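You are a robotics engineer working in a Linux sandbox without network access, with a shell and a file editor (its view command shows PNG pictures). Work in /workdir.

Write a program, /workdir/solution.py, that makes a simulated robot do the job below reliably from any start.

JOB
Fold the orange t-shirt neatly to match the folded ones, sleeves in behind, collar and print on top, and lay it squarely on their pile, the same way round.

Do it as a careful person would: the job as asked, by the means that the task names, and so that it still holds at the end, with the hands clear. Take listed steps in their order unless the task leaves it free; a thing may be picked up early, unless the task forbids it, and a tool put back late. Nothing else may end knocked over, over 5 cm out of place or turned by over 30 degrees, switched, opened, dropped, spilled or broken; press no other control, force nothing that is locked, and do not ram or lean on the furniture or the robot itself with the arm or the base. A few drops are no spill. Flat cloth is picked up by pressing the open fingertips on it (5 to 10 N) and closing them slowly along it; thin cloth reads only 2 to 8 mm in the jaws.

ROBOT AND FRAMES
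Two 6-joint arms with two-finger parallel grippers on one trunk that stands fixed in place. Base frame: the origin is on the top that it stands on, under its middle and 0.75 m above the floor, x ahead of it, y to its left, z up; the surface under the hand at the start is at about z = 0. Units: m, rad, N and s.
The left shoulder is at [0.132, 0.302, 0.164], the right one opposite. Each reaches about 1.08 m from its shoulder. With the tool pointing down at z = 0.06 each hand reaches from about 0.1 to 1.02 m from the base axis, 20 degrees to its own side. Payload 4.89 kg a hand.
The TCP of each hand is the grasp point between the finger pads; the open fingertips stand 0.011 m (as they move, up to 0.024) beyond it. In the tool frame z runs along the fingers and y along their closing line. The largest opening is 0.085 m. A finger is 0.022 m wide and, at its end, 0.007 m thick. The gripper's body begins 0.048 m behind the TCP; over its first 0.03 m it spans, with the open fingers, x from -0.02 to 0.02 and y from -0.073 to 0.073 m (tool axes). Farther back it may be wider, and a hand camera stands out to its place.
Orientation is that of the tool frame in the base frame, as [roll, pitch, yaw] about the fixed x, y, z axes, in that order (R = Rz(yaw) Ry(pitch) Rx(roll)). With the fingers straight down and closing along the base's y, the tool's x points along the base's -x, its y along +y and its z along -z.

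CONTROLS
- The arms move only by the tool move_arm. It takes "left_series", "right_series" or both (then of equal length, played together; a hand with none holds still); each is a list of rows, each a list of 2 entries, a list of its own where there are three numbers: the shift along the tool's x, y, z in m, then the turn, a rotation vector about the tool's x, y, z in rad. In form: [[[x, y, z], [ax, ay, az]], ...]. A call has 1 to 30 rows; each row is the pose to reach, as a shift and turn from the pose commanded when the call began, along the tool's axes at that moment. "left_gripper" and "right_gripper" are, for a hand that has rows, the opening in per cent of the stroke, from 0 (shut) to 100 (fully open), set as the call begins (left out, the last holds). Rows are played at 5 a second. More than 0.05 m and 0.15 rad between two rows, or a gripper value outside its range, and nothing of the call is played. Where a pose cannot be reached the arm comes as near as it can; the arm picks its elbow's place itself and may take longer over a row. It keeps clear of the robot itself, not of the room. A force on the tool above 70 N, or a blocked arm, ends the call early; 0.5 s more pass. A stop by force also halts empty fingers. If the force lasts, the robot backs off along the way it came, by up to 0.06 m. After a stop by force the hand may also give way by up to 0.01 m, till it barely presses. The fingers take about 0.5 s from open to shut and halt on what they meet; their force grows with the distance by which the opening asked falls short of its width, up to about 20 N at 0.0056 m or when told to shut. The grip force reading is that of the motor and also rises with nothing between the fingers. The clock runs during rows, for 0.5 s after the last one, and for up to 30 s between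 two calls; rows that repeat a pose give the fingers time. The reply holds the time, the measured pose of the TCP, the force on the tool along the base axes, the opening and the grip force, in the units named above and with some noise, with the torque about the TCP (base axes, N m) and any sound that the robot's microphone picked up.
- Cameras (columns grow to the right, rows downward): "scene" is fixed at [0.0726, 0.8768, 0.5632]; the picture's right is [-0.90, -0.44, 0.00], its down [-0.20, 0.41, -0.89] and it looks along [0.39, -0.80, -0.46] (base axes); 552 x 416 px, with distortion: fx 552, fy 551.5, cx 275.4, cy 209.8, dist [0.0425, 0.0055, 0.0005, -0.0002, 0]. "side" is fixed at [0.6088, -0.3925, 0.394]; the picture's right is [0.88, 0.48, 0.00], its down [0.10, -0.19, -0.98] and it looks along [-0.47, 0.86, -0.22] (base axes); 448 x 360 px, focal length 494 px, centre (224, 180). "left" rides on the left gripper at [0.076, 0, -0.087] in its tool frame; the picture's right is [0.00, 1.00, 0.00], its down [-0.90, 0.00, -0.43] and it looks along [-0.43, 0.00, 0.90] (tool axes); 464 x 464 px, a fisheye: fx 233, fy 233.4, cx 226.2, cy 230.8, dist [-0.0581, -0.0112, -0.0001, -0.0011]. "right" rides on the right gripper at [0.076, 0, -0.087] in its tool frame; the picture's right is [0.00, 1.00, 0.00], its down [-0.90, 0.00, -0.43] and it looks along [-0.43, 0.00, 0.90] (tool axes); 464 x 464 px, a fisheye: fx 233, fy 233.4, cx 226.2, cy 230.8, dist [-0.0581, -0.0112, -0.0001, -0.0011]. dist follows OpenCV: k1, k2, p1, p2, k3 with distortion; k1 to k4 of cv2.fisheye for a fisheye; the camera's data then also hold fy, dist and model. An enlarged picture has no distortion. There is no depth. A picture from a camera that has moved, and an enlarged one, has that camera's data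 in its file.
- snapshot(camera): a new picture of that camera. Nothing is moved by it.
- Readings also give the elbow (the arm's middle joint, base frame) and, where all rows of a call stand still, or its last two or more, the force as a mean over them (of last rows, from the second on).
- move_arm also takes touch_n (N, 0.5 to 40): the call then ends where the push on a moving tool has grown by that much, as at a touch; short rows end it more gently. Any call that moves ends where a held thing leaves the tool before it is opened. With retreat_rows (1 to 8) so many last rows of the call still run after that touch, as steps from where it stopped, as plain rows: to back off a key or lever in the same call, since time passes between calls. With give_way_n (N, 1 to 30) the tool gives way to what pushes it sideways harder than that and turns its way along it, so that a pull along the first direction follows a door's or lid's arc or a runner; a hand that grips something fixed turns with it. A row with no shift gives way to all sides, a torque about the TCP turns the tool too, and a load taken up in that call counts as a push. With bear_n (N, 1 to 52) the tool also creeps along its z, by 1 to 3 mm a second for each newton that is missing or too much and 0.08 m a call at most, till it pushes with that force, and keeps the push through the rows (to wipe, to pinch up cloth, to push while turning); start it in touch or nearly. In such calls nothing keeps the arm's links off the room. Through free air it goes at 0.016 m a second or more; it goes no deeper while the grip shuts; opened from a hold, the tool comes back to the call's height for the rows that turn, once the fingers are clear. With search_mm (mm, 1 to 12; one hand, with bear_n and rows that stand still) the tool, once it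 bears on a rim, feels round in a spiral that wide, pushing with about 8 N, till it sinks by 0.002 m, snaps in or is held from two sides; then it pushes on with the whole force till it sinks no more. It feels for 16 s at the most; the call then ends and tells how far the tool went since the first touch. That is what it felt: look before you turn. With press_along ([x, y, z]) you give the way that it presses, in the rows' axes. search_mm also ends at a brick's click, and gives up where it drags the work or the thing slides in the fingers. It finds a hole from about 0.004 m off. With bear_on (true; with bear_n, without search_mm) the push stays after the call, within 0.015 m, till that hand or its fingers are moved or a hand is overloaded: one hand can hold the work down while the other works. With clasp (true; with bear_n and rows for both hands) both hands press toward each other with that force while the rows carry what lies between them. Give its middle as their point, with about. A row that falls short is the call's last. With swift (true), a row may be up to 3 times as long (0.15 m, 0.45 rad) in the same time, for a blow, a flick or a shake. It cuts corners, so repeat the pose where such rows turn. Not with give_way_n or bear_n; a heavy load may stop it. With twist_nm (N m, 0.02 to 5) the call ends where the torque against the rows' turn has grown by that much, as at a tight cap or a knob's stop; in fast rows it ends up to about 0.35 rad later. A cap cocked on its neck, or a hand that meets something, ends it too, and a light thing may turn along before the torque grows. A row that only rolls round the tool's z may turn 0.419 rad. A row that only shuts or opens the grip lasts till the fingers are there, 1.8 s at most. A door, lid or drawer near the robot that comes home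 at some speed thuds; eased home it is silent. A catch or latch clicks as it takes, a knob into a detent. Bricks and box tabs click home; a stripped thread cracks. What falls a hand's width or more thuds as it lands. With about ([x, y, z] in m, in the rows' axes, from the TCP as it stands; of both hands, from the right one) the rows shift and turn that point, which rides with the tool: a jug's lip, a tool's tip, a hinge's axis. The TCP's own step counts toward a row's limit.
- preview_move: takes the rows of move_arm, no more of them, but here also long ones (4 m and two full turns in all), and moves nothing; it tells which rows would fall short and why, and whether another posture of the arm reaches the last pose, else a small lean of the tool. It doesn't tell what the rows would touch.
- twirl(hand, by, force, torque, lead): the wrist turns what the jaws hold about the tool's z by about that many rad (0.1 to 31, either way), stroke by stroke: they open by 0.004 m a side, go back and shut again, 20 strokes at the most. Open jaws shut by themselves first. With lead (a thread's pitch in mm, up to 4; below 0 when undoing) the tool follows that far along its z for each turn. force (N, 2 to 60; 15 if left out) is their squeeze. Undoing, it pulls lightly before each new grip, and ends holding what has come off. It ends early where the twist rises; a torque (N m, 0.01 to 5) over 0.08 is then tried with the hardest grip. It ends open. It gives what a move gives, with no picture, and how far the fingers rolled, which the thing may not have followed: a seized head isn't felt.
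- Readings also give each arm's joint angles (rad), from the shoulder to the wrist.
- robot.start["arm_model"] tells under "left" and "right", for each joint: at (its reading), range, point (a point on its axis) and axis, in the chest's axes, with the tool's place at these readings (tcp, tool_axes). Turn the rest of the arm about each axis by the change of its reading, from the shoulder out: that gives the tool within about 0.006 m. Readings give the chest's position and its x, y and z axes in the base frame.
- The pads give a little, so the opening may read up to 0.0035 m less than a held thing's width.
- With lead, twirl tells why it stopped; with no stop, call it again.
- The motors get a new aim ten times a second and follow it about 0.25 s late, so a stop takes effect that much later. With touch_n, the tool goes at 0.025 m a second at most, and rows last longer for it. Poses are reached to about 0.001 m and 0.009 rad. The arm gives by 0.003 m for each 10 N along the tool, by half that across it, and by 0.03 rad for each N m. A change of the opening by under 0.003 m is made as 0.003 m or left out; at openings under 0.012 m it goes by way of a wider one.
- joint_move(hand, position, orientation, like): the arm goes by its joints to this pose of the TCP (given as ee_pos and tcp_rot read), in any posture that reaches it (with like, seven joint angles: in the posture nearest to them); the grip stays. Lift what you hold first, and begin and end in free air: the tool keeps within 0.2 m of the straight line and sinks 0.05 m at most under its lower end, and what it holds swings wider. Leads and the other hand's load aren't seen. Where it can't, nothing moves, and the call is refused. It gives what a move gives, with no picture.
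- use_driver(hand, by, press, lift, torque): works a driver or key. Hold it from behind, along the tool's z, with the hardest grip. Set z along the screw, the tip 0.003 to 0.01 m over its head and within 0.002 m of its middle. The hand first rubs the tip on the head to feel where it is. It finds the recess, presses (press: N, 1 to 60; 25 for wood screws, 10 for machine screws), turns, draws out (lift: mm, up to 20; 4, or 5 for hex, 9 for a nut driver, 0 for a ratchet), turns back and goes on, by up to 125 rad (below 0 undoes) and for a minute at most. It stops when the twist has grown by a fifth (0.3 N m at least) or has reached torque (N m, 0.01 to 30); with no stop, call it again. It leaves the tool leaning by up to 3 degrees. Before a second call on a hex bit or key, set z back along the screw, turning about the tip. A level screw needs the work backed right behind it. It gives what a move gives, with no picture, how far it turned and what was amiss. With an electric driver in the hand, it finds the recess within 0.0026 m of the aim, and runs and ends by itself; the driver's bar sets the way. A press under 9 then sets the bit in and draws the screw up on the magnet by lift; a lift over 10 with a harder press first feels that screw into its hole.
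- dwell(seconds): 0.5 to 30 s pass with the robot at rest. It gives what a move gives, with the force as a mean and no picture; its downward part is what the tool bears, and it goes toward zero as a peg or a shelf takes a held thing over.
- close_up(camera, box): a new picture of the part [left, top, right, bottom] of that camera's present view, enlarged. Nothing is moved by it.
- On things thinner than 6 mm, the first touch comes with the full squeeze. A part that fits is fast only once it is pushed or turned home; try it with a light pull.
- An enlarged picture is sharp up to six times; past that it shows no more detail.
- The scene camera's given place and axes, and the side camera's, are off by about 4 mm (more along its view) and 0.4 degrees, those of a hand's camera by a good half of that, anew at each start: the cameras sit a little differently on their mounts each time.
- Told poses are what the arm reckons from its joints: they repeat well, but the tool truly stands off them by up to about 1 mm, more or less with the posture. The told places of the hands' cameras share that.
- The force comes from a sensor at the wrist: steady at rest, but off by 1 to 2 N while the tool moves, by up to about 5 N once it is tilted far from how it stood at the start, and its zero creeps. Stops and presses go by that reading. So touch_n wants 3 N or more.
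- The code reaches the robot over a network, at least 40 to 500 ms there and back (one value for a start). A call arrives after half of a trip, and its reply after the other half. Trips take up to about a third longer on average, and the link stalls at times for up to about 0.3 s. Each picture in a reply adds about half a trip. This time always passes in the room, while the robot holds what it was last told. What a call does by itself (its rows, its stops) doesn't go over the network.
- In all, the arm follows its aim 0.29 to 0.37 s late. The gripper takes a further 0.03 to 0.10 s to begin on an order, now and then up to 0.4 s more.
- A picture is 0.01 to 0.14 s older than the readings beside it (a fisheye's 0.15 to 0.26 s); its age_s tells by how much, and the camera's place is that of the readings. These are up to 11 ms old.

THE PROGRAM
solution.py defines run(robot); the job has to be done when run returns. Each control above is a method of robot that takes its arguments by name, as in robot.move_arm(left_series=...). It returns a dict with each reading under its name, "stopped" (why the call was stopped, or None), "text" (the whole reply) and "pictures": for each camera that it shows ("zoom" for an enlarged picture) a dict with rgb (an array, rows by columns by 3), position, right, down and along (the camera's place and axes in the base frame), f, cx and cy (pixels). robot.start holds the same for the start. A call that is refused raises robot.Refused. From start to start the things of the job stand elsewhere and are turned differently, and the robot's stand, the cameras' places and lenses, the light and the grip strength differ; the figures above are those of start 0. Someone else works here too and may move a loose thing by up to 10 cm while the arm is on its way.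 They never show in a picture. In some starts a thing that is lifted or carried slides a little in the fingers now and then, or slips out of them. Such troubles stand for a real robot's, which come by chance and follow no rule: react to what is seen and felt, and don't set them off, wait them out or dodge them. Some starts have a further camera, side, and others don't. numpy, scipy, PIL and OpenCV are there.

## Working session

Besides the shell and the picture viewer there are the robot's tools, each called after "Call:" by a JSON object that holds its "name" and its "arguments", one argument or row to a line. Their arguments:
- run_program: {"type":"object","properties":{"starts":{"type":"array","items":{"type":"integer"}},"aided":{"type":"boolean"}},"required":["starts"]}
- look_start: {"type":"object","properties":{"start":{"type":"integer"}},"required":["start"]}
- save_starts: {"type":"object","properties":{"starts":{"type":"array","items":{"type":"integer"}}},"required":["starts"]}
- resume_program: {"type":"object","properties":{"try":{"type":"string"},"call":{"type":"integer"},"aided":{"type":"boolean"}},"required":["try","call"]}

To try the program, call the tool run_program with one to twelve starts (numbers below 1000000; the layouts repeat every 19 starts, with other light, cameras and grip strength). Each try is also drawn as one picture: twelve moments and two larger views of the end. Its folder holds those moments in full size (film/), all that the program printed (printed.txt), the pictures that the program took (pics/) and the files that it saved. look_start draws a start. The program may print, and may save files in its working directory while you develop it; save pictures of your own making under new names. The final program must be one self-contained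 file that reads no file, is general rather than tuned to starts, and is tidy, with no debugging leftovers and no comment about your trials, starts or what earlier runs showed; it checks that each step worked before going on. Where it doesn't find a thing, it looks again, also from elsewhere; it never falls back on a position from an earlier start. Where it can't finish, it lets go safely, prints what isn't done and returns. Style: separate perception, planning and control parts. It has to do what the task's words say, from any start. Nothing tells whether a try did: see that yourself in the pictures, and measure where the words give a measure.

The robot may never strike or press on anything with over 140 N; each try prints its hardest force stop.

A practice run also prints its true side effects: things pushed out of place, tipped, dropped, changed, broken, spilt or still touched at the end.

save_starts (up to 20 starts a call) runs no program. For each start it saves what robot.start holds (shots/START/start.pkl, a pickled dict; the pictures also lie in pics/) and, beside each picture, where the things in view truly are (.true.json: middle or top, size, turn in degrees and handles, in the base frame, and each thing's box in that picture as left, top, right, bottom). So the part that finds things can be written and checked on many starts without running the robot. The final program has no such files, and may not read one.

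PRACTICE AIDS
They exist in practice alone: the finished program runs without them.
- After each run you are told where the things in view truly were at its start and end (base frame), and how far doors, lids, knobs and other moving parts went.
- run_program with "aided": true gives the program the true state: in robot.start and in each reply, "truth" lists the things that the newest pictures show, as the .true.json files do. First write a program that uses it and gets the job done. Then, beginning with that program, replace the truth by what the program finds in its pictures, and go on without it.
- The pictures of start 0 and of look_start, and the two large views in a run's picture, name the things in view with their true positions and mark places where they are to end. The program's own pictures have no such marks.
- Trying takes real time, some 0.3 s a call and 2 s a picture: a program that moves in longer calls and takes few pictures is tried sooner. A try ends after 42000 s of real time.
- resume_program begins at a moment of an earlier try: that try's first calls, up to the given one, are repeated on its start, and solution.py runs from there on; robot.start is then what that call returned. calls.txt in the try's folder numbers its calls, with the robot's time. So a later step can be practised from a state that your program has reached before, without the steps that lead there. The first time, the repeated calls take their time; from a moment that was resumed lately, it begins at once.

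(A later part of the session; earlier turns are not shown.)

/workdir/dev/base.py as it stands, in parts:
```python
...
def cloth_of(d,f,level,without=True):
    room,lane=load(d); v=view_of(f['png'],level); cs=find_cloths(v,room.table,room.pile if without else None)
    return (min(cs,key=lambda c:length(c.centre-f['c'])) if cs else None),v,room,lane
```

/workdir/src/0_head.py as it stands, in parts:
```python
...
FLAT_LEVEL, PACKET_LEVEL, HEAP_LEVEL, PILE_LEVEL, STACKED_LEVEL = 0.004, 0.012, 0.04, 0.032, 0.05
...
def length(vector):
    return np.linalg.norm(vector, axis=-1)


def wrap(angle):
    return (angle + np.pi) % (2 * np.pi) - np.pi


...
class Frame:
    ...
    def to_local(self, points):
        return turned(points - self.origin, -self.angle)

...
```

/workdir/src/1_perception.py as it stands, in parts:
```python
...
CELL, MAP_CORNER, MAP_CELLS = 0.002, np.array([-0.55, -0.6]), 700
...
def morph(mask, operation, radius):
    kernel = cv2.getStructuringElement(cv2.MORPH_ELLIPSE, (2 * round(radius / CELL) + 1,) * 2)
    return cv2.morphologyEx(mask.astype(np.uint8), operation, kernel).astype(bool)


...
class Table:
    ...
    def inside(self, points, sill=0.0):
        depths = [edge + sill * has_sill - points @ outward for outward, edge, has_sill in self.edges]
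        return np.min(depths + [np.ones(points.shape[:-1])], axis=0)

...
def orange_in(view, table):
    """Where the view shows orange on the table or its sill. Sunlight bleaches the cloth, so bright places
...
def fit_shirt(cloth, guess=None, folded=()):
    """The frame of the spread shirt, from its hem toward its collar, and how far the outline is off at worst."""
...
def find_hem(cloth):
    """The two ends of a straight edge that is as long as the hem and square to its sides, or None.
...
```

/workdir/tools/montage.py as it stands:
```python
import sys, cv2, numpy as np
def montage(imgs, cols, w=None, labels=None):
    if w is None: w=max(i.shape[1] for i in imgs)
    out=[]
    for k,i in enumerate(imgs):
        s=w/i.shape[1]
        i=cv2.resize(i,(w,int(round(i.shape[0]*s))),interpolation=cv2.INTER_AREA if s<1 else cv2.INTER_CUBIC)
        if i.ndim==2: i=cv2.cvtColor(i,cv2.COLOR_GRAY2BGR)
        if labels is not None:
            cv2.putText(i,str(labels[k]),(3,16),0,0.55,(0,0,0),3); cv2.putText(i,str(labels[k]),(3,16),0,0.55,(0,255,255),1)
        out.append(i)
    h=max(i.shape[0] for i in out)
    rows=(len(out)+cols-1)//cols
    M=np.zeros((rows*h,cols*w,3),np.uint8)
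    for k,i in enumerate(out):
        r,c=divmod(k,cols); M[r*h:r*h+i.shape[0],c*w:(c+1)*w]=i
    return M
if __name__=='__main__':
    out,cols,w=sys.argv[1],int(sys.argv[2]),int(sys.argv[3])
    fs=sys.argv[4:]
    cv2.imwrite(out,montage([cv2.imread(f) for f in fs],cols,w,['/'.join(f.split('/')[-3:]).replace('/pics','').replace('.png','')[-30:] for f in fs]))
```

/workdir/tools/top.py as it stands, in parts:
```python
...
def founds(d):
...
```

```bash
cd /workdir; cat dev/ed.py; cat tools/top.py; ls runs | tail -40; grep -v '^  ' runs/022_start152/log.txt | cut -c1-220 | head -90
```

```text
H,V,P,C='/workdir/src/0_head.py','/workdir/src/1_perception.py','/workdir/src/2_planning.py','/workdir/src/3_control.py'
def sub(f,a,b):
    s=open(f).read(); assert s.count(a)==1,(a,s.count(a)); open(f,'w').write(s.replace(a,b))
def block(f,first,until,new):
    s=open(f).read(); assert s.count(first)==1,(first,s.count(first)); i=s.index(first); j=s.index(until,i+1) if until else len(s); open(f,'w').write(s[:i]+new+s[j:])
# top.py px first last dirs... : high resolution top-down crops of the pictures behind the FOUND lines -> viz/a.png
import sys,re,json,glob,cv2,numpy as np
sys.path.insert(0,'/workdir/tools')
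from montage import montage
def top(png,c,half,z,n=420,ang=0.0):
    j=json.load(open(png[:-4]+'.json'))
    im=cv2.imread(png); u=np.linspace(half,-half,n); A,B=np.meshgrid(u,u,indexing='ij')
    X=c[0]+A*np.cos(ang)-B*np.sin(ang); Y=c[1]+A*np.sin(ang)+B*np.cos(ang)
    P=np.dstack([X,Y,np.full_like(X,z)])-np.array(j['position'])
    x,y,zz=P@np.array(j['right']),P@np.array(j['down']),P@np.array(j['along'])
    r=np.hypot(x,y)+1e-9; a=np.arctan2(r,zz); s=a*np.polyval([*j.get('dist',[0,0,0,0])[::-1],1.0],a**2)/r
    if j.get('model')!='fisheye': s=1/zz
    return cv2.remap(im,(j['cx']+j['f']*s*x).astype(np.float32),(j['cy']+j.get('fy',j['f'])*s*y).astype(np.float32),cv2.INTER_CUBIC)
def founds(d):
    L=list(open(d+'/log.txt')); res=[]
    pics=sorted(p for p in glob.glob(d+'/pics/*.png') if not p.split('/')[-1].startswith('000'))
    snaps=[int(l.split()[0]) for l in open(d+'/calls.txt') if 'snapshot' in l or 'close_up' in l]
    off=0
    m=re.search(r'RESUMED (\d+)',''.join(L))
    if m: off=int(m[1])
    snaps=snaps[len(snaps)-len(pics):]
    for i,l in enumerate(L):
        m=re.match(r'FOUND v(\d+) #(\d+) c=\[(.*?), (.*?)\] area=(\S+) span=(\S+)',l)
        if m and int(m[2])+off in snaps:
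            ang=0.0; z=0.005
            for x in L[i+1:i+6]:
                if x.startswith('FOUND'): break
                f=re.match(r'FIT .*\] (\S+) misfit (\S+)',x)
                if f and float(f[2])<0.04: ang=np.radians(float(f[1]))
                f=re.match(r'PACKET \(\[.*?\], (\S+),',x)
                if f: ang=np.radians(float(f[1]))
                f=re.match(r'TRUTH c \[.*?, .*?, (.*?)\]',x)
                if f: z=float(f[1])
            res.append(dict(v=int(m[1]),png=pics[snaps.index(int(m[2])+off)],c=(float(m[3]),float(m[4])),span=float(m[6]),ang=ang,z=z,call=int(m[2])+off))
    return res
if __name__=='__main__':
    w,a,b=map(int,sys.argv[1:4]); rows=[]
    for d in sys.argv[4:]:
        F=founds(d); F=F[a:b] if b else F[a:]; row=[]
        for f in F:
            im=top(f['png'],f['c'],max(0.16,f['span']/2+0.02),f['z'],w,f['ang'])
            cv2.putText(im,'%s v%d #%d'%(d.split('start')[-1],f['v'],f['call']),(3,14),0,0.5,(0,255,255),1); row.append(im)
        rows.append(row)
    n=max(map(len,rows)); ims=[]
    for r in rows: ims+=r+[np.zeros((w,w,3),np.uint8)]*(n-len(r))
    cv2.imwrite('/workdir/viz/a.png',montage(ims,n,w))
018_start58
018_start60
018_start62
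018_start63
018_start64
018_start65
018_start69
018_start70
018_start72
018_start73
018_start74
019_start0
019_start1
020_start105
020_start112
020_start118
020_start120
020_start121
020_start127
020_start84
020_start85
020_start88
020_start91
020_start95
020_start98
021_start0
021_start1
021_start5
022_start152
022_start153
022_start156
022_start174
022_start179
022_start181
022_start197
022_start203
022_start206
022_start221
022_start224
022_start226
Mon Dec 28 13:24:49 2026
TABLE ['90:0.495', '-180:0.115', '1:0.680w']
FOUND v01 #7 c=[0.283, 0.349] area=0.023 span=0.208 unseen=0.00 white=1
TRUTH c [0.285, 0.34, 0.034] own [[0.365, 0.335, 0.001], [0.293, 0.332, 0.001], [0.243, 0.441, 0.001], [0.331, 0.273, 0.001]] neck [0.206, 0.361, 0.01] open 0.18 top 0.113
PILE {'centre': [0.115, -0.224, 0.031]}
PILE {'centre': [0.121, -0.223, 0.01]}
PACKET None
FOUND v02 #9 c=[0.113, -0.222] area=0.037 span=0.253 unseen=0.00 white=1556
TRUTH c [0.285, 0.34, 0.034] own [[0.365, 0.335, 0.001], [0.293, 0.332, 0.001], [0.243, 0.441, 0.001], [0.331, 0.273, 0.001]] neck [0.206, 0.361, 0.01] open 0.18 top 0.113
PILE {'centre': [0.115, -0.224, 0.031]}
PILE {'centre': [0.121, -0.223, 0.01]}
PACKET ([0.112, -0.221], -20.0, [0.208, 0.174])
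LANE [0.512, 0.226] -127
FIT () [0.348, 0.416] -135.9 misfit 0.256
STEP plan_draw_out after #9 t=10
CARRY cost 0.0 gap 0.067 cpu 0.1 r [0.285, 0.343] yaw -10 lean [0.0, 0.0]
FOUND v03 #19 c=[0.341, 0.012] area=0.043 span=0.308 unseen=0.00 white=324
TRUTH c [0.339, 0.004, 0.021] own [[0.286, 0.052, 0.002], [0.336, 0.015, 0.009], [0.492, 0.073, 0.004], [0.308, 0.119, 0.001]] neck [0.396, 0.093, 0.008] open 0.28 top 0.068
FIT () [0.241, 0.03] -22.9 misfit 0.246
STEP plan_corner_lift after #19 t=56
CARRY cost 0.5 gap 0.024 cpu 0.6 r [0.479, 0.06] yaw 161 lean [0.0, 0.0] l [0.316, 0.116] yaw -19 lean [0.0, 0.0]
FOUND v04 #31 c=[0.352, 0.064] area=0.078 span=0.426 unseen=0.00 white=254
TRUTH c [0.339, 0.031, 0.012] own [[0.313, 0.241, 0.002], [0.525, 0.068, 0.01], [0.435, -0.14, 0.002], [0.161, 0.05, 0.019]] neck [0.37, 0.065, 0.019] open 0.53 top 0.062
FIT () [0.425, 0.17] -125.4 misfit 0.177
STEP plan_hem_lift after #31 t=83
CARRY cost 0.1 gap 0.064 cpu 0.4 r [0.513, 0.08] yaw 52 lean [0.0, 0.0] l [0.321, 0.229] yaw -128 lean [0.0, 0.0]
FOUND v05 #42 c=[0.386, 0.061] area=0.137 span=0.501 unseen=0.00 white=0
TRUTH c [0.382, 0.052, 0.004] own [[0.402, 0.316, 0.002], [0.612, 0.135, 0.009], [0.436, -0.123, 0.001], [0.148, 0.108, 0.003]] neck [0.272, -0.104, 0.002] open 0.92 top 0.022
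FIT () [0.52, 0.228] -126.8 misfit 0.015
STEP plan_side_fold after #42 t=106
CARRY cost 0.0 gap 0.099 cpu 0.2 l [0.61, 0.141] yaw -127 lean [0.0, 0.0] r [0.453, -0.143] yaw 53 lean [0.0, 0.0]
FOUND v06 #51 c=[0.363, 0.088] area=0.110 span=0.473 unseen=0.00 white=0
TRUTH c [0.367, 0.064, 0.006] own [[0.409, 0.32, 0.002], [0.555, 0.188, 0.014], [0.354, -0.088, 0.022], [0.151, 0.112, 0.003]] neck [0.273, -0.107, 0.002] open 0.75 top 0.038
FIT {1} [0.529, 0.232] -128.2 misfit 0.009
STEP plan_side_fold after #51 t=120
CARRY cost 0.1 gap 0.030 cpu 0.4 l [0.411, 0.3] yaw -128 lean [0.0, 0.0] r [0.155, 0.119] yaw 52 lean [0.0, 0.0]
FOUND v07 #60 c=[0.397, 0.069] area=0.076 span=0.450 unseen=0.00 white=0
TRUTH c [0.387, 0.052, 0.008] own [[0.473, 0.267, 0.022], [0.541, 0.205, 0.014], [0.357, -0.087, 0.022], [0.36, -0.057, 0.017]] neck [0.272, -0.105, 0.002] open 0.53 top 0.033
FIT {1, -1} [0.521, 0.241] -125.7 misfit 0.009
STEP plan_half_fold P0 R0 [[0.424, 0.075], [0.418, -0.075]]
CARRY cost 0.3 gap 0.041 cpu 0.6 r [0.342, -0.137] yaw 144 lean [-0.07, -0.1] l [0.223, -0.045] yaw -36 lean [-0.07, -0.1]
AT closed
TRUTH c [0.381, 0.043, 0.007] own [[0.488, 0.239, 0.02], [0.536, 0.197, 0.015], [0.351, -0.096, 0.022], [0.353, -0.067, 0.015]] neck [0.273, -0.099, 0.009] open 0.5 top 0.034
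PILE {'centre': [0.121, -0.223, 0.01]}
PILE {'centre': [0.115, -0.224, 0.031]}
AT half_before
TRUTH c [0.461, 0.161, 0.014] own [[0.489, 0.233, 0.014], [0.536, 0.198, 0.007], [0.527, 0.188, 0.007], [0.457, 0.216, 0.007]] neck [0.497, 0.211, 0.037] open 0.24 top 0.043
AT half_open
TRUTH c [0.461, 0.163, 0.015] own [[0.489, 0.233, 0.015], [0.536, 0.197, 0.008], [0.527, 0.187, 0.01], [0.456, 0.216, 0.008]] neck [0.524, 0.251, 0.01] open 0.27 top 0.043
AT half_left
TRUTH c [0.462, 0.163, 0.014] own [[0.489, 0.233, 0.015], [0.536, 0.197, 0.008], [0.527, 0.187, 0.01], [0.456, 0.216, 0.008]] neck [0.523, 0.25, 0.002] open 0.27 top 0.042
FOUND v08 #77 c=[0.461, 0.164] area=0.038 span=0.265 unseen=0.00 white=1563
TRUTH c [0.462, 0.163, 0.014] own [[0.489, 0.233, 0.015], [0.536, 0.197, 0.008], [0.527, 0.187, 0.01], [0.456, 0.216, 0.008]] neck [0.523, 0.25, 0.002] open 0.27 top 0.042
PACKET ([0.462, 0.165], 55.6, [0.212, 0.176])
FOUND v09 #79 c=[0.109, -0.221] area=0.037 span=0.253 unseen=0.00 white=1600
TRUTH c [0.462, 0.163, 0.014] own [[0.489, 0.233, 0.015], [0.536, 0.197, 0.008], [0.527, 0.187, 0.01], [0.456, 0.216, 0.008]] neck [0.523, 0.25, 0.002] open 0.27 top 0.042
PILE {'centre': [0.115, -0.224, 0.031]}
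PILE {'centre': [0.121, -0.223, 0.01]}
PACKET ([0.108, -0.221], -19.8, [0.207, 0.175])
STEP plan_tow after #79 t=157
CARRY cost 0.0 gap 0.031 cpu 0.2 l [0.406, 0.084] yaw -34 lean [0.0, 0.0]
AT tow_before
TRUTH c [0.111, -0.225, 0.056] own [[0.183, -0.236, 0.058], [0.163, -0.286, 0.049], [0.15, -0.282, 0.052], [0.156, -0.208, 0.05]] neck [0.214, -0.262, 0.041] open 0.26 top 0.08
PILE {'centre': [0.107, -0.221, 0.031]}
PILE {'centre': [0.12, -0.223, 0.01]}
AT tow_open
TRUTH c [0.111, -0.225, 0.055] own [[0.184, -0.236, 0.058], [0.163, -0.286, 0.049], [0.15, -0.282, 0.052], [0.157, -0.208, 0.05]] neck [0.214, -0.263, 0.041] open 0.26 top 0.08
PILE {'centre': [0.107, -0.221, 0.031]}
PILE {'centre': [0.12, -0.223, 0.01]}
AT tow_left
TRUTH c [0.111, -0.225, 0.055] own [[0.184, -0.236, 0.058], [0.163, -0.286, 0.049], [0.15, -0.282, 0.052], [0.157, -0.208, 0.05]] neck [0.214, -0.263, 0.041] open 0.26 top 0.08
PILE {'centre': [0.107, -0.221, 0.031]}
PILE {'centre': [0.12, -0.223, 0.01]}
FOUND v10 #92 c=[0.111, -0.223] area=0.038 span=0.265 unseen=0.00 white=1418
TRUTH c [0.111, -0.225, 0.055] own [[0.184, -0.236, 0.058], [0.163, -0.286, 0.049], [0.15, -0.282, 0.052], [0.157, -0.208, 0.05]] neck [0.214, -0.263, 0.041] open 0.26 top 0.08
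PILE {'centre': [0.107, -0.221, 0.031]}
PILE {'centre': [0.12, -0.223, 0.01]}
PACKET ([0.11, -0.223], -20.3, [0.216, 0.173])
```

```bash
cd /workdir; export OMP_NUM_THREADS=1 OPENBLAS_NUM_THREADS=1; cat > dev/t20.py <<'E'
exec(open('/workdir/dev/base.py').read())
for p in sorted(glob.glob('/workdir/runs/02[02]_start*')):
    d=p.split('/')[-1]; L=open(p+'/log.txt').read().split('\n')
    F={f['v']:f for f in _top.founds(p)}; last=None
    for i,l in enumerate(L):
        if l.startswith('STEP'): last=l.split()[1]
        m=re.match(r'FOUND v(\d+)',l)
        if m and last in('plan_corner_lift','plan_hem_lift') and int(m[1]) in F:
            c,v,room,lane=cloth_of(d,F[int(m[1])],FLAT_LEVEL)
            if c is None: continue
            t=re.match(r'TRUTH c (\[.*?\]) own (\[\[.*?\]\]) neck (\[.*?\]) open (\S+)',L[i+1])
            f,mis=fit_shirt(c,lane); loc=lane.to_local(f.origin); hem=find_hem(c)
            own=np.array(eval(t[2]))[:,:2] if t else None
            err=None if hem is None or own is None else max(length(hem[:,None]-own[:2]).min(1))
            print(d[4:],m[1],last[5:9],'open',t and t[4],'area %.3f mis %.3f at'%(c.area,mis),loc,'%.0f'%np.degrees(wrap(f.angle-lane.angle)),'hem',None if err is None else round(err,3),'white',len(c.white),'neck %.3f'%(f.to_local(np.array(eval(t[3]))[:2])[0] if t else 0))
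E
python dev/t20.py
```

```text
start105 04 corn open 0.66 area 0.101 mis 0.129 at [0.058 0.003] -10 hem 0.005 white 51 neck 0.235
start105 05 hem_ open 0.87 area 0.132 mis 0.011 at [-0.006  0.001] -2 hem 0.006 white 0 neck 0.423
start112 04 corn open 0.64 area 0.097 mis 0.109 at [ 0.046 -0.039] -1 hem 0.017 white 62 neck 0.228
start112 05 hem_ open 0.9 area 0.140 mis 0.008 at [-0.006  0.006] -1 hem 0.014 white 0 neck 0.424
start118 04 corn open 0.54 area 0.079 mis 0.159 at [0.112 0.012] -4 hem 0.011 white 598 neck 0.111
start118 05 hem_ open 0.9 area 0.140 mis 0.007 at [-0.002  0.006] -2 hem 0.011 white 0 neck 0.414
start120 04 corn open 0.57 area 0.085 mis 0.166 at [ 0.106 -0.031] 0 hem 0.008 white 222 neck 0.149
start120 05 hem_ open 0.92 area 0.138 mis 0.009 at [-0.008 -0.002] 0 hem 0.007 white 0 neck 0.423
start121 04 corn open 0.54 area 0.081 mis 0.167 at [ 0.099 -0.053] 4 hem 0.015 white 294 neck 0.134
start121 05 hem_ open 0.88 area 0.135 mis 0.010 at [-0.009  0.008] -4 hem 0.011 white 0 neck 0.418
start127 04 corn open 0.63 area 0.092 mis 0.141 at [ 0.069 -0.   ] -9 hem 0.003 white 130 neck 0.204
start127 05 hem_ open 0.9 area 0.134 mis 0.011 at [-0.007 -0.002] 1 hem 0.011 white 166 neck 0.423
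start84 04 corn open 0.58 area 0.084 mis 0.155 at [ 0.111 -0.036] 6 hem 0.01 white 348 neck 0.145
start84 05 hem_ open 0.89 area 0.135 mis 0.014 at [-0.023  0.001] 0 hem 0.017 white 0 neck 0.417
start85 04 corn open 0.54 area 0.081 mis 0.171 at [ 0.095 -0.027] 0 hem 0.008 white 227 neck 0.127
start85 05 hem_ open 0.9 area 0.137 mis 0.007 at [-0.011 -0.003] -1 hem 0.015 white 0 neck 0.416
start88 04 corn open 0.65 area 0.098 mis 0.129 at [ 0.073 -0.008] -11 hem 0.009 white 109 neck 0.216
start88 05 hem_ open 0.91 area 0.137 mis 0.013 at [-0.004  0.007] 0 hem 0.007 white 0 neck 0.421
start91 04 corn open 0.64 area 0.098 mis 0.140 at [0.054 0.007] -10 hem 0.019 white 0 neck 0.219
start91 05 hem_ open 0.91 area 0.142 mis 0.007 at [-0.001  0.005] -0 hem 0.012 white 0 neck 0.422
start95 04 corn open 0.64 area 0.098 mis 0.131 at [0.059 0.013] -11 hem 0.01 white 1 neck 0.226
start95 05 hem_ open 0.9 area 0.134 mis 0.012 at [0.002 0.011] -0 hem 0.007 white 0 neck 0.417
start98 04 corn open 0.66 area 0.099 mis 0.101 at [ 0.048 -0.037] 1 hem 0.009 white 205 neck 0.223
start98 05 hem_ open 0.93 area 0.141 mis 0.008 at [-0.01   0.005] 0 hem 0.004 white 176 neck 0.421
start152 04 corn open 0.53 area 0.078 mis 0.178 at [ 0.098 -0.037] 2 hem 0.007 white 254 neck 0.117
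start152 05 hem_ open 0.92 area 0.137 mis 0.015 at [-0.006  0.005] 0 hem 0.016 white 0 neck 0.414
start153 04 corn open 0.63 area 0.095 mis 0.152 at [0.07  0.011] -12 hem 0.009 white 76 neck 0.202
start153 05 hem_ open 0.9 area 0.141 mis 0.014 at [-0.019  0.011] 0 hem 0.008 white 0 neck 0.415
start156 04 corn open 0.6 area 0.094 mis 0.145 at [ 0.108 -0.017] 0 hem 0.013 white 273 neck 0.168
start156 05 hem_ open 0.9 area 0.137 mis 0.014 at [0.004 0.004] -1 hem 0.009 white 0 neck 0.414
start174 04 corn open 0.54 area 0.081 mis 0.183 at [ 0.105 -0.024] -1 hem 0.016 white 283 neck 0.129
start174 05 hem_ open 0.87 area 0.131 mis 0.020 at [0.003 0.002] -1 hem 0.01 white 0 neck 0.409
start174 06 hem_ open 0.86 area 0.129 mis 0.019 at [-0.002  0.01 ] -3 hem 0.009 white 0 neck 0.403
start174 07 hem_ open 0.81 area 0.121 mis 0.048 at [0.006 0.032] -3 hem 0.362 white 0 neck 0.400
start174 08 hem_ open 0.86 area 0.125 mis 0.093 at [-0.005  0.007] -1 hem 0.015 white 0 neck 0.186
start174 09 hem_ open 0.9 area 0.137 mis 0.009 at [-0.007  0.006] -0 hem 0.018 white 0 neck 0.415
start179 04 corn open 0.65 area 0.099 mis 0.124 at [0.079 0.014] -12 hem 0.005 white 35 neck 0.224
start179 05 hem_ open 0.9 area 0.136 mis 0.011 at [-0.008  0.011] -1 hem 0.011 white 0 neck 0.416
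start181 04 corn open 0.64 area 0.095 mis 0.139 at [0.074 0.003] -10 hem 0.004 white 12 neck 0.219
start181 05 hem_ open 0.88 area 0.133 mis 0.013 at [-0.007 -0.   ] -0 hem 0.01 white 181 neck 0.411
start197 04 corn open 0.55 area 0.080 mis 0.169 at [ 0.103 -0.059] 7 hem 0.016 white 258 neck 0.136
start197 05 hem_ open 0.85 area 0.131 mis 0.015 at [-0.011  0.008] -5 hem 0.013 white 0 neck 0.411
start203 04 corn open 0.64 area 0.099 mis 0.146 at [0.06  0.008] -11 hem 0.007 white 93 neck 0.206
start203 05 hem_ open 0.92 area 0.142 mis 0.008 at [-0.004 -0.001] -0 hem 0.013 white 0 neck 0.424
start206 04 corn open 0.58 area 0.088 mis 0.158 at [ 0.093 -0.028] -2 hem 0.01 white 0 neck 0.176
start206 05 hem_ open 0.89 area 0.138 mis 0.014 at [-0.004 -0.012] 1 hem 0.013 white 0 neck 0.415
start221 04 corn open 0.65 area 0.096 mis 0.135 at [0.061 0.012] -12 hem 0.01 white 0 neck 0.222
start221 05 hem_ open 0.91 area 0.134 mis 0.018 at [-0.004 -0.001] 1 hem 0.008 white 0 neck 0.418
start221 06 hem_ open 0.82 area 0.121 mis 0.039 at [-0.002  0.006] 0 hem 0.005 white 0 neck 0.372
start221 07 hem_ open 0.86 area 0.126 mis 0.026 at [-0.008  0.019] -2 hem 0.353 white 0 neck 0.409
start221 08 hem_ open 0.88 area 0.129 mis 0.090 at [-0.002  0.001] 1 hem 0.309 white 0 neck 0.203
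start221 09 hem_ open 0.88 area 0.128 mis 0.090 at [0.007 0.001] 4 hem 0.011 white 0 neck 0.193
start221 10 hem_ open 0.83 area 0.123 mis 0.027 at [-0.005 -0.006] 2 hem 0.021 white 0 neck 0.388
start221 11 hem_ open 0.83 area 0.123 mis 0.026 at [-0.005 -0.004] 1 hem 0.021 white 0 neck 0.388
start221 12 hem_ open 0.8 area 0.119 mis 0.039 at [-0.003 -0.02 ] 2 hem 0.347 white 0 neck 0.405
start221 13 hem_ open 0.85 area 0.127 mis 0.095 at [-0.003  0.005] -2 hem 0.024 white 0 neck 0.199
start221 14 hem_ open 0.84 area 0.124 mis 0.033 at [-0.006 -0.001] -1 hem 0.015 white 0 neck 0.403
start221 15 hem_ open 0.82 area 0.122 mis 0.032 at [-0.007  0.012] -2 hem 0.367 white 0 neck 0.403
start221 16 hem_ open 0.81 area 0.118 mis 0.089 at [-0.007 -0.005] -1 hem None white 0 neck 0.195
start221 17 corn open 0.81 area 0.118 mis 0.088 at [-0.006 -0.005] -1 hem 0.044 white 0 neck 0.194
start221 18 hem_ open 0.86 area 0.127 mis 0.023 at [-0.017 -0.004] -1 hem 0.029 white 0 neck 0.404
start221 19 hem_ open 0.83 area 0.123 mis 0.031 at [-0.008  0.005] -0 hem 0.31 white 0 neck 0.401
start221 20 hem_ open 0.85 area 0.124 mis 0.100 at [-0.008 -0.003] 3 hem 0.025 white 0 neck 0.191
start221 21 hem_ open 0.85 area 0.126 mis 0.025 at [-0.022  0.01 ] -4 hem 0.029 white 0 neck 0.407
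start221 22 hem_ open 0.85 area 0.126 mis 0.025 at [-0.008 -0.003] -2 hem 0.032 white 0 neck 0.403
start221 23 hem_ open 0.87 area 0.129 mis 0.022 at [-0.017 -0.006] 0 hem 0.038 white 0 neck 0.408
start221 24 hem_ open 0.87 area 0.129 mis 0.025 at [-0.004 -0.009] -1 hem 0.029 white 0 neck 0.405
start221 25 hem_ open 0.85 area 0.126 mis 0.027 at [-0.014  0.005] -3 hem 0.029 white 0 neck 0.402
start224 04 corn open 0.53 area 0.079 mis 0.171 at [ 0.113 -0.034] 1 hem 0.016 white 592 neck 0.122
start224 05 hem_ open 0.87 area 0.129 mis 0.024 at [-0.005 -0.006] 0 hem 0.013 white 364 neck 0.411
start224 06 hem_ open 0.85 area 0.126 mis 0.020 at [-0.004  0.011] 1 hem 0.015 white 156 neck 0.408
start224 07 hem_ open 0.85 area 0.125 mis 0.033 at [0.003 0.045] -6 hem 0.357 white 68 neck 0.408
start224 08 hem_ open 0.84 area 0.127 mis 0.090 at [ 0.004 -0.001] 0 hem 0.019 white 424 neck 0.212
start224 09 hem_ open 0.85 area 0.126 mis 0.027 at [-0.003 -0.01 ] -1 hem 0.005 white 66 neck 0.403
start224 10 hem_ open 0.85 area 0.127 mis 0.023 at [-0.006 -0.009] -0 hem 0.005 white 640 neck 0.406
start224 11 hem_ open 0.85 area 0.127 mis 0.023 at [-0.006 -0.009] -1 hem 0.004 white 48 neck 0.407
start224 12 hem_ open 0.87 area 0.128 mis 0.020 at [-0.017 -0.004] 2 hem 0.01 white 55 neck 0.411
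start224 13 hem_ open 0.85 area 0.125 mis 0.026 at [ 0.    -0.002] 1 hem 0.012 white 2311 neck 0.398
start224 14 hem_ open 0.85 area 0.125 mis 0.024 at [-0.005 -0.005] -1 hem 0.008 white 181 neck 0.406
start224 15 hem_ open 0.8 area 0.117 mis 0.050 at [ 0.003 -0.017] 0 hem 0.366 white 1749 neck 0.394
start224 16 hem_ open 0.87 area 0.120 mis 0.092 at [-0.001  0.001] 3 hem None white 1884 neck 0.205
start224 17 corn open 0.89 area 0.135 mis 0.082 at [ 0.031 -0.028] 19 hem 0.006 white 1938 neck 0.242
start224 18 hem_ open 0.89 area 0.135 mis 0.081 at [ 0.026 -0.018] 16 hem 0.004 white 1787 neck 0.235
start226 04 corn open 0.62 area 0.093 mis 0.126 at [ 0.06 -0.03] -1 hem 0.007 white 142 neck 0.213
start226 05 hem_ open 0.89 area 0.135 mis 0.014 at [-0.008  0.007] -0 hem 0.007 white 3 neck 0.412
```

```bash
cd /workdir; python tools/top.py 300 11 17 runs/022_start224; python - <<'E'
import cv2
im=cv2.imread('/workdir/viz/a.png'); print(im.shape)
E
```

```text
(300, 1800, 3)
```

View /workdir/viz/a.png

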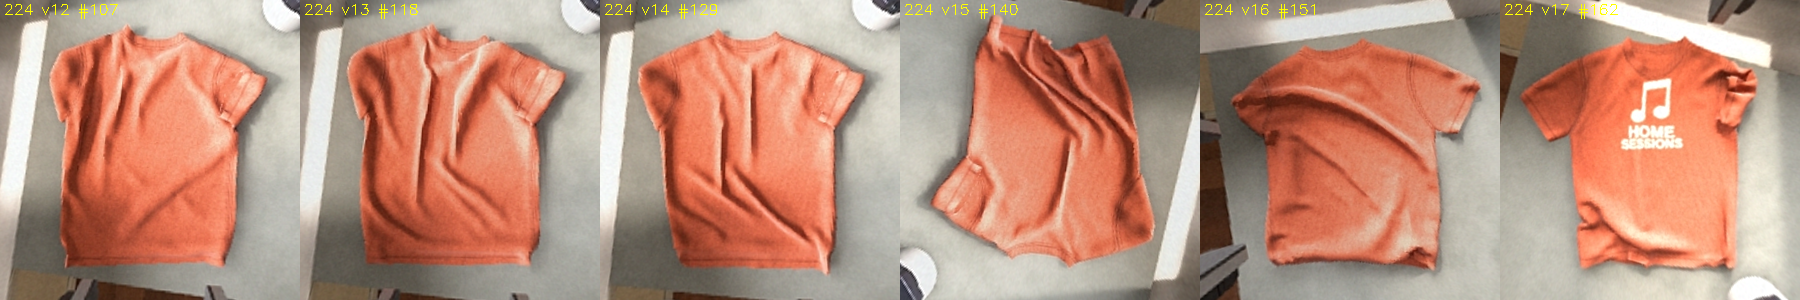

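```bash
cd /workdir; export OMP_NUM_THREADS=1 OPENBLAS_NUM_THREADS=1; grep FOUND runs/022_start224/log.txt | cut -c1-100; cat > dev/t21.py <<'E'
exec(open('/workdir/dev/base.py').read())
d='022_start224'; F={f['v']:f for f in _top.founds('/workdir/runs/'+d)}; ims=[]
for v in (5,13,15,16,17):
    c,vw,room,lane=cloth_of(d,F[v],FLAT_LEVEL)
    im=vw.rgb[:,:,::-1].astype(np.uint8).copy(); o=orange_in(vw,room.table)
    x,y=((c.centre-MAP_CORNER)/CELL).astype(int); cr=lambda a:a[y-150:y+150,x-150:x+150]
    m=im.copy(); m[c.mask&~o]=(255,0,0); ims+=[cr(m)]
    w=c.mask&~o&morph(c.mask,cv2.MORPH_ERODE,0.006)
    print(v,len(c.white),np.percentile(vw.rgb[w],(10,50,90),axis=0).round().tolist(),np.percentile(vw.redness[w],(10,50,90)), np.median(vw.redness[vw.seen&(room.table.inside(vw.backdrop)>0)&(vw.redness<0.12)]))
cv2.imwrite('/workdir/viz/a.png',np.hstack(ims))
E
python dev/t21.py
```

```text
FOUND v01 #7 c=[0.351, 0.191] area=0.022 span=0.205 unseen=0.00 white=948
FOUND v02 #9 c=[-0.202, -0.056] area=0.038 span=0.257 unseen=0.00 white=1733
FOUND v03 #19 c=[0.312, -0.008] area=0.047 span=0.311 unseen=0.00 white=1185
FOUND v04 #30 c=[0.301, 0.041] area=0.079 span=0.438 unseen=0.00 white=584
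FOUND v05 #41 c=[0.351, 0.056] area=0.129 span=0.489 unseen=0.00 white=355
FOUND v06 #51 c=[0.363, 0.045] area=0.126 span=0.486 unseen=0.00 white=152
FOUND v07 #62 c=[0.363, 0.03] area=0.125 span=0.482 unseen=0.00 white=62
FOUND v08 #73 c=[0.352, 0.068] area=0.127 span=0.498 unseen=0.00 white=406
FOUND v09 #83 c=[0.343, 0.061] area=0.126 span=0.491 unseen=0.00 white=63
FOUND v10 #93 c=[0.347, 0.061] area=0.127 span=0.496 unseen=0.00 white=632
FOUND v11 #97 c=[0.347, 0.062] area=0.127 span=0.496 unseen=0.00 white=43
FOUND v12 #107 c=[0.362, 0.061] area=0.128 span=0.494 unseen=0.00 white=53
FOUND v13 #118 c=[0.354, 0.051] area=0.125 span=0.484 unseen=0.00 white=2284
FOUND v14 #129 c=[0.346, 0.056] area=0.125 span=0.486 unseen=0.00 white=172
FOUND v15 #140 c=[0.335, 0.059] area=0.117 span=0.490 unseen=0.00 white=1721
FOUND v16 #151 c=[0.378, 0.067] area=0.120 span=0.495 unseen=0.00 white=1860
FOUND v17 #162 c=[0.345, 0.025] area=0.135 span=0.518 unseen=0.00 white=1924
FOUND v18 #166 c=[0.345, 0.026] area=0.135 span=0.516 unseen=0.00 white=1772
5 364 [[238.0, 181.0, 154.0], [243.0, 195.0, 169.0], [247.0, 208.0, 185.0]] [0.081 0.107 0.135] 0.0045428695
13 2311 [[232.0, 167.0, 140.0], [236.0, 186.0, 160.0], [240.0, 205.0, 182.0]] [0.071 0.118 0.158] 0.0048684217
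15 1749 [[232.0, 167.0, 140.0], [236.0, 180.0, 153.0], [239.0, 195.0, 170.0]] [0.096 0.132 0.16 ] 0.005190343
16 1884 [[222.0, 150.0, 123.0], [224.0, 159.0, 133.0], [226.0, 176.0, 152.0]] [0.117 0.166 0.19 ] 0.0049886685
17 1938 [[248.0, 217.0, 185.0], [254.0, 237.0, 216.0], [255.0, 254.0, 248.0]] [0.002 0.03  0.074] 0.011781828
```

View /workdir/viz/a.png

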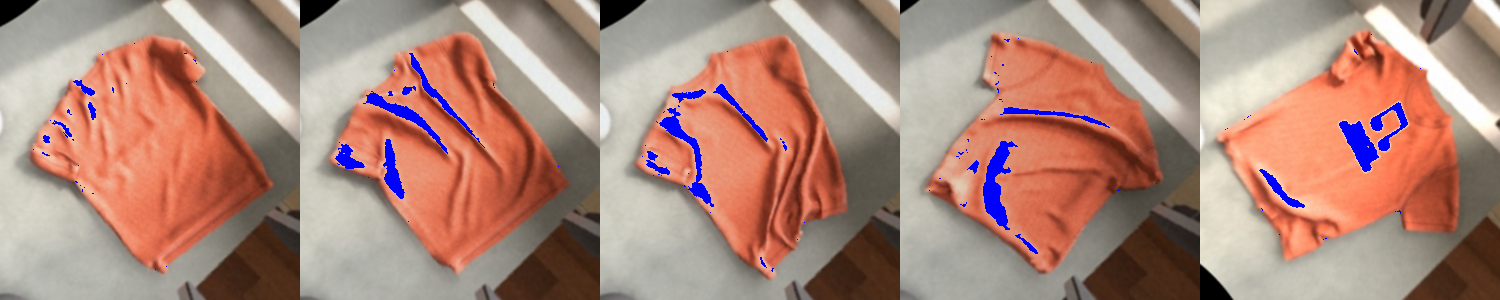

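```bash
cd /workdir; export OMP_NUM_THREADS=1 OPENBLAS_NUM_THREADS=1; cat > dev/t21.py <<'E'
exec(open('/workdir/dev/base.py').read())
d='022_start224'; F={f['v']:f for f in _top.founds('/workdir/runs/'+d)}; ims=[]
for v in range(5,19):
    c,vw,room,lane=cloth_of(d,F[v],FLAT_LEVEL)
    f,m=fit_shirt(c); loc=f.to_local(c.white) if len(c.white) else np.zeros((0,2))
    box=(np.abs(loc-(0.285,0))<(0.07,0.045)).all(-1)
    print(v,len(c.white),'%.3f'%m,box.sum(), np.percentile(loc[(np.abs(loc[:,1])<0.07)&(loc[:,0]>0.15)],(2,98),axis=0).tolist() if v>16 else '')
E
python dev/t21.py
```

```text
5 364 0.024 63 
6 156 0.020 33 
7 68 0.033 0 
8 424 0.036 110 
9 66 0.027 0 
10 640 0.023 8 
11 48 0.023 0 
12 55 0.020 18 
13 2311 0.026 724 
14 181 0.024 71 
15 1749 0.039 0 
16 1884 0.037 187 
17 1938 0.014 1431 [[0.221444088058153, -0.04307746955783279], [0.3444090016944482, 0.05371230538438053]]
18 1787 0.015 1392 [[0.2223126621369104, -0.045222605973379765], [0.34416590662706015, 0.05179755152250927]]
```

```bash
cd /workdir; python tools/top.py 450 -3 0 runs/022_start152 runs/022_start181; ls runs/022_start152 runs/022_start152/film | head -60
```

```text
runs/022_start152:
calls.txt
film
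film.png
log.txt
pics
printed.txt
room.pkl
solution.py
v01.png
v02.png
v03.png
v04.png
v05.png
v06.png
v07.png
v08.png
v09.png
v10.png
x01_closed_left.png
x01_closed_right.png
x02_half_before_left.png
x02_half_before_right.png
x03_half_open_left.png
x03_half_open_right.png
x04_half_left_left.png
x04_half_left_right.png
x05_tow_before_left.png
x06_tow_open_left.png
x07_tow_left_left.png

runs/022_start152/film:
00_0s.png
01_39s.png
02_57s.png
03_63s.png
04_73s.png
05_83s.png
06_98s.png
07_112s.png
08_129s.png
09_139s.png
10_157s.png
11_176s.png
```

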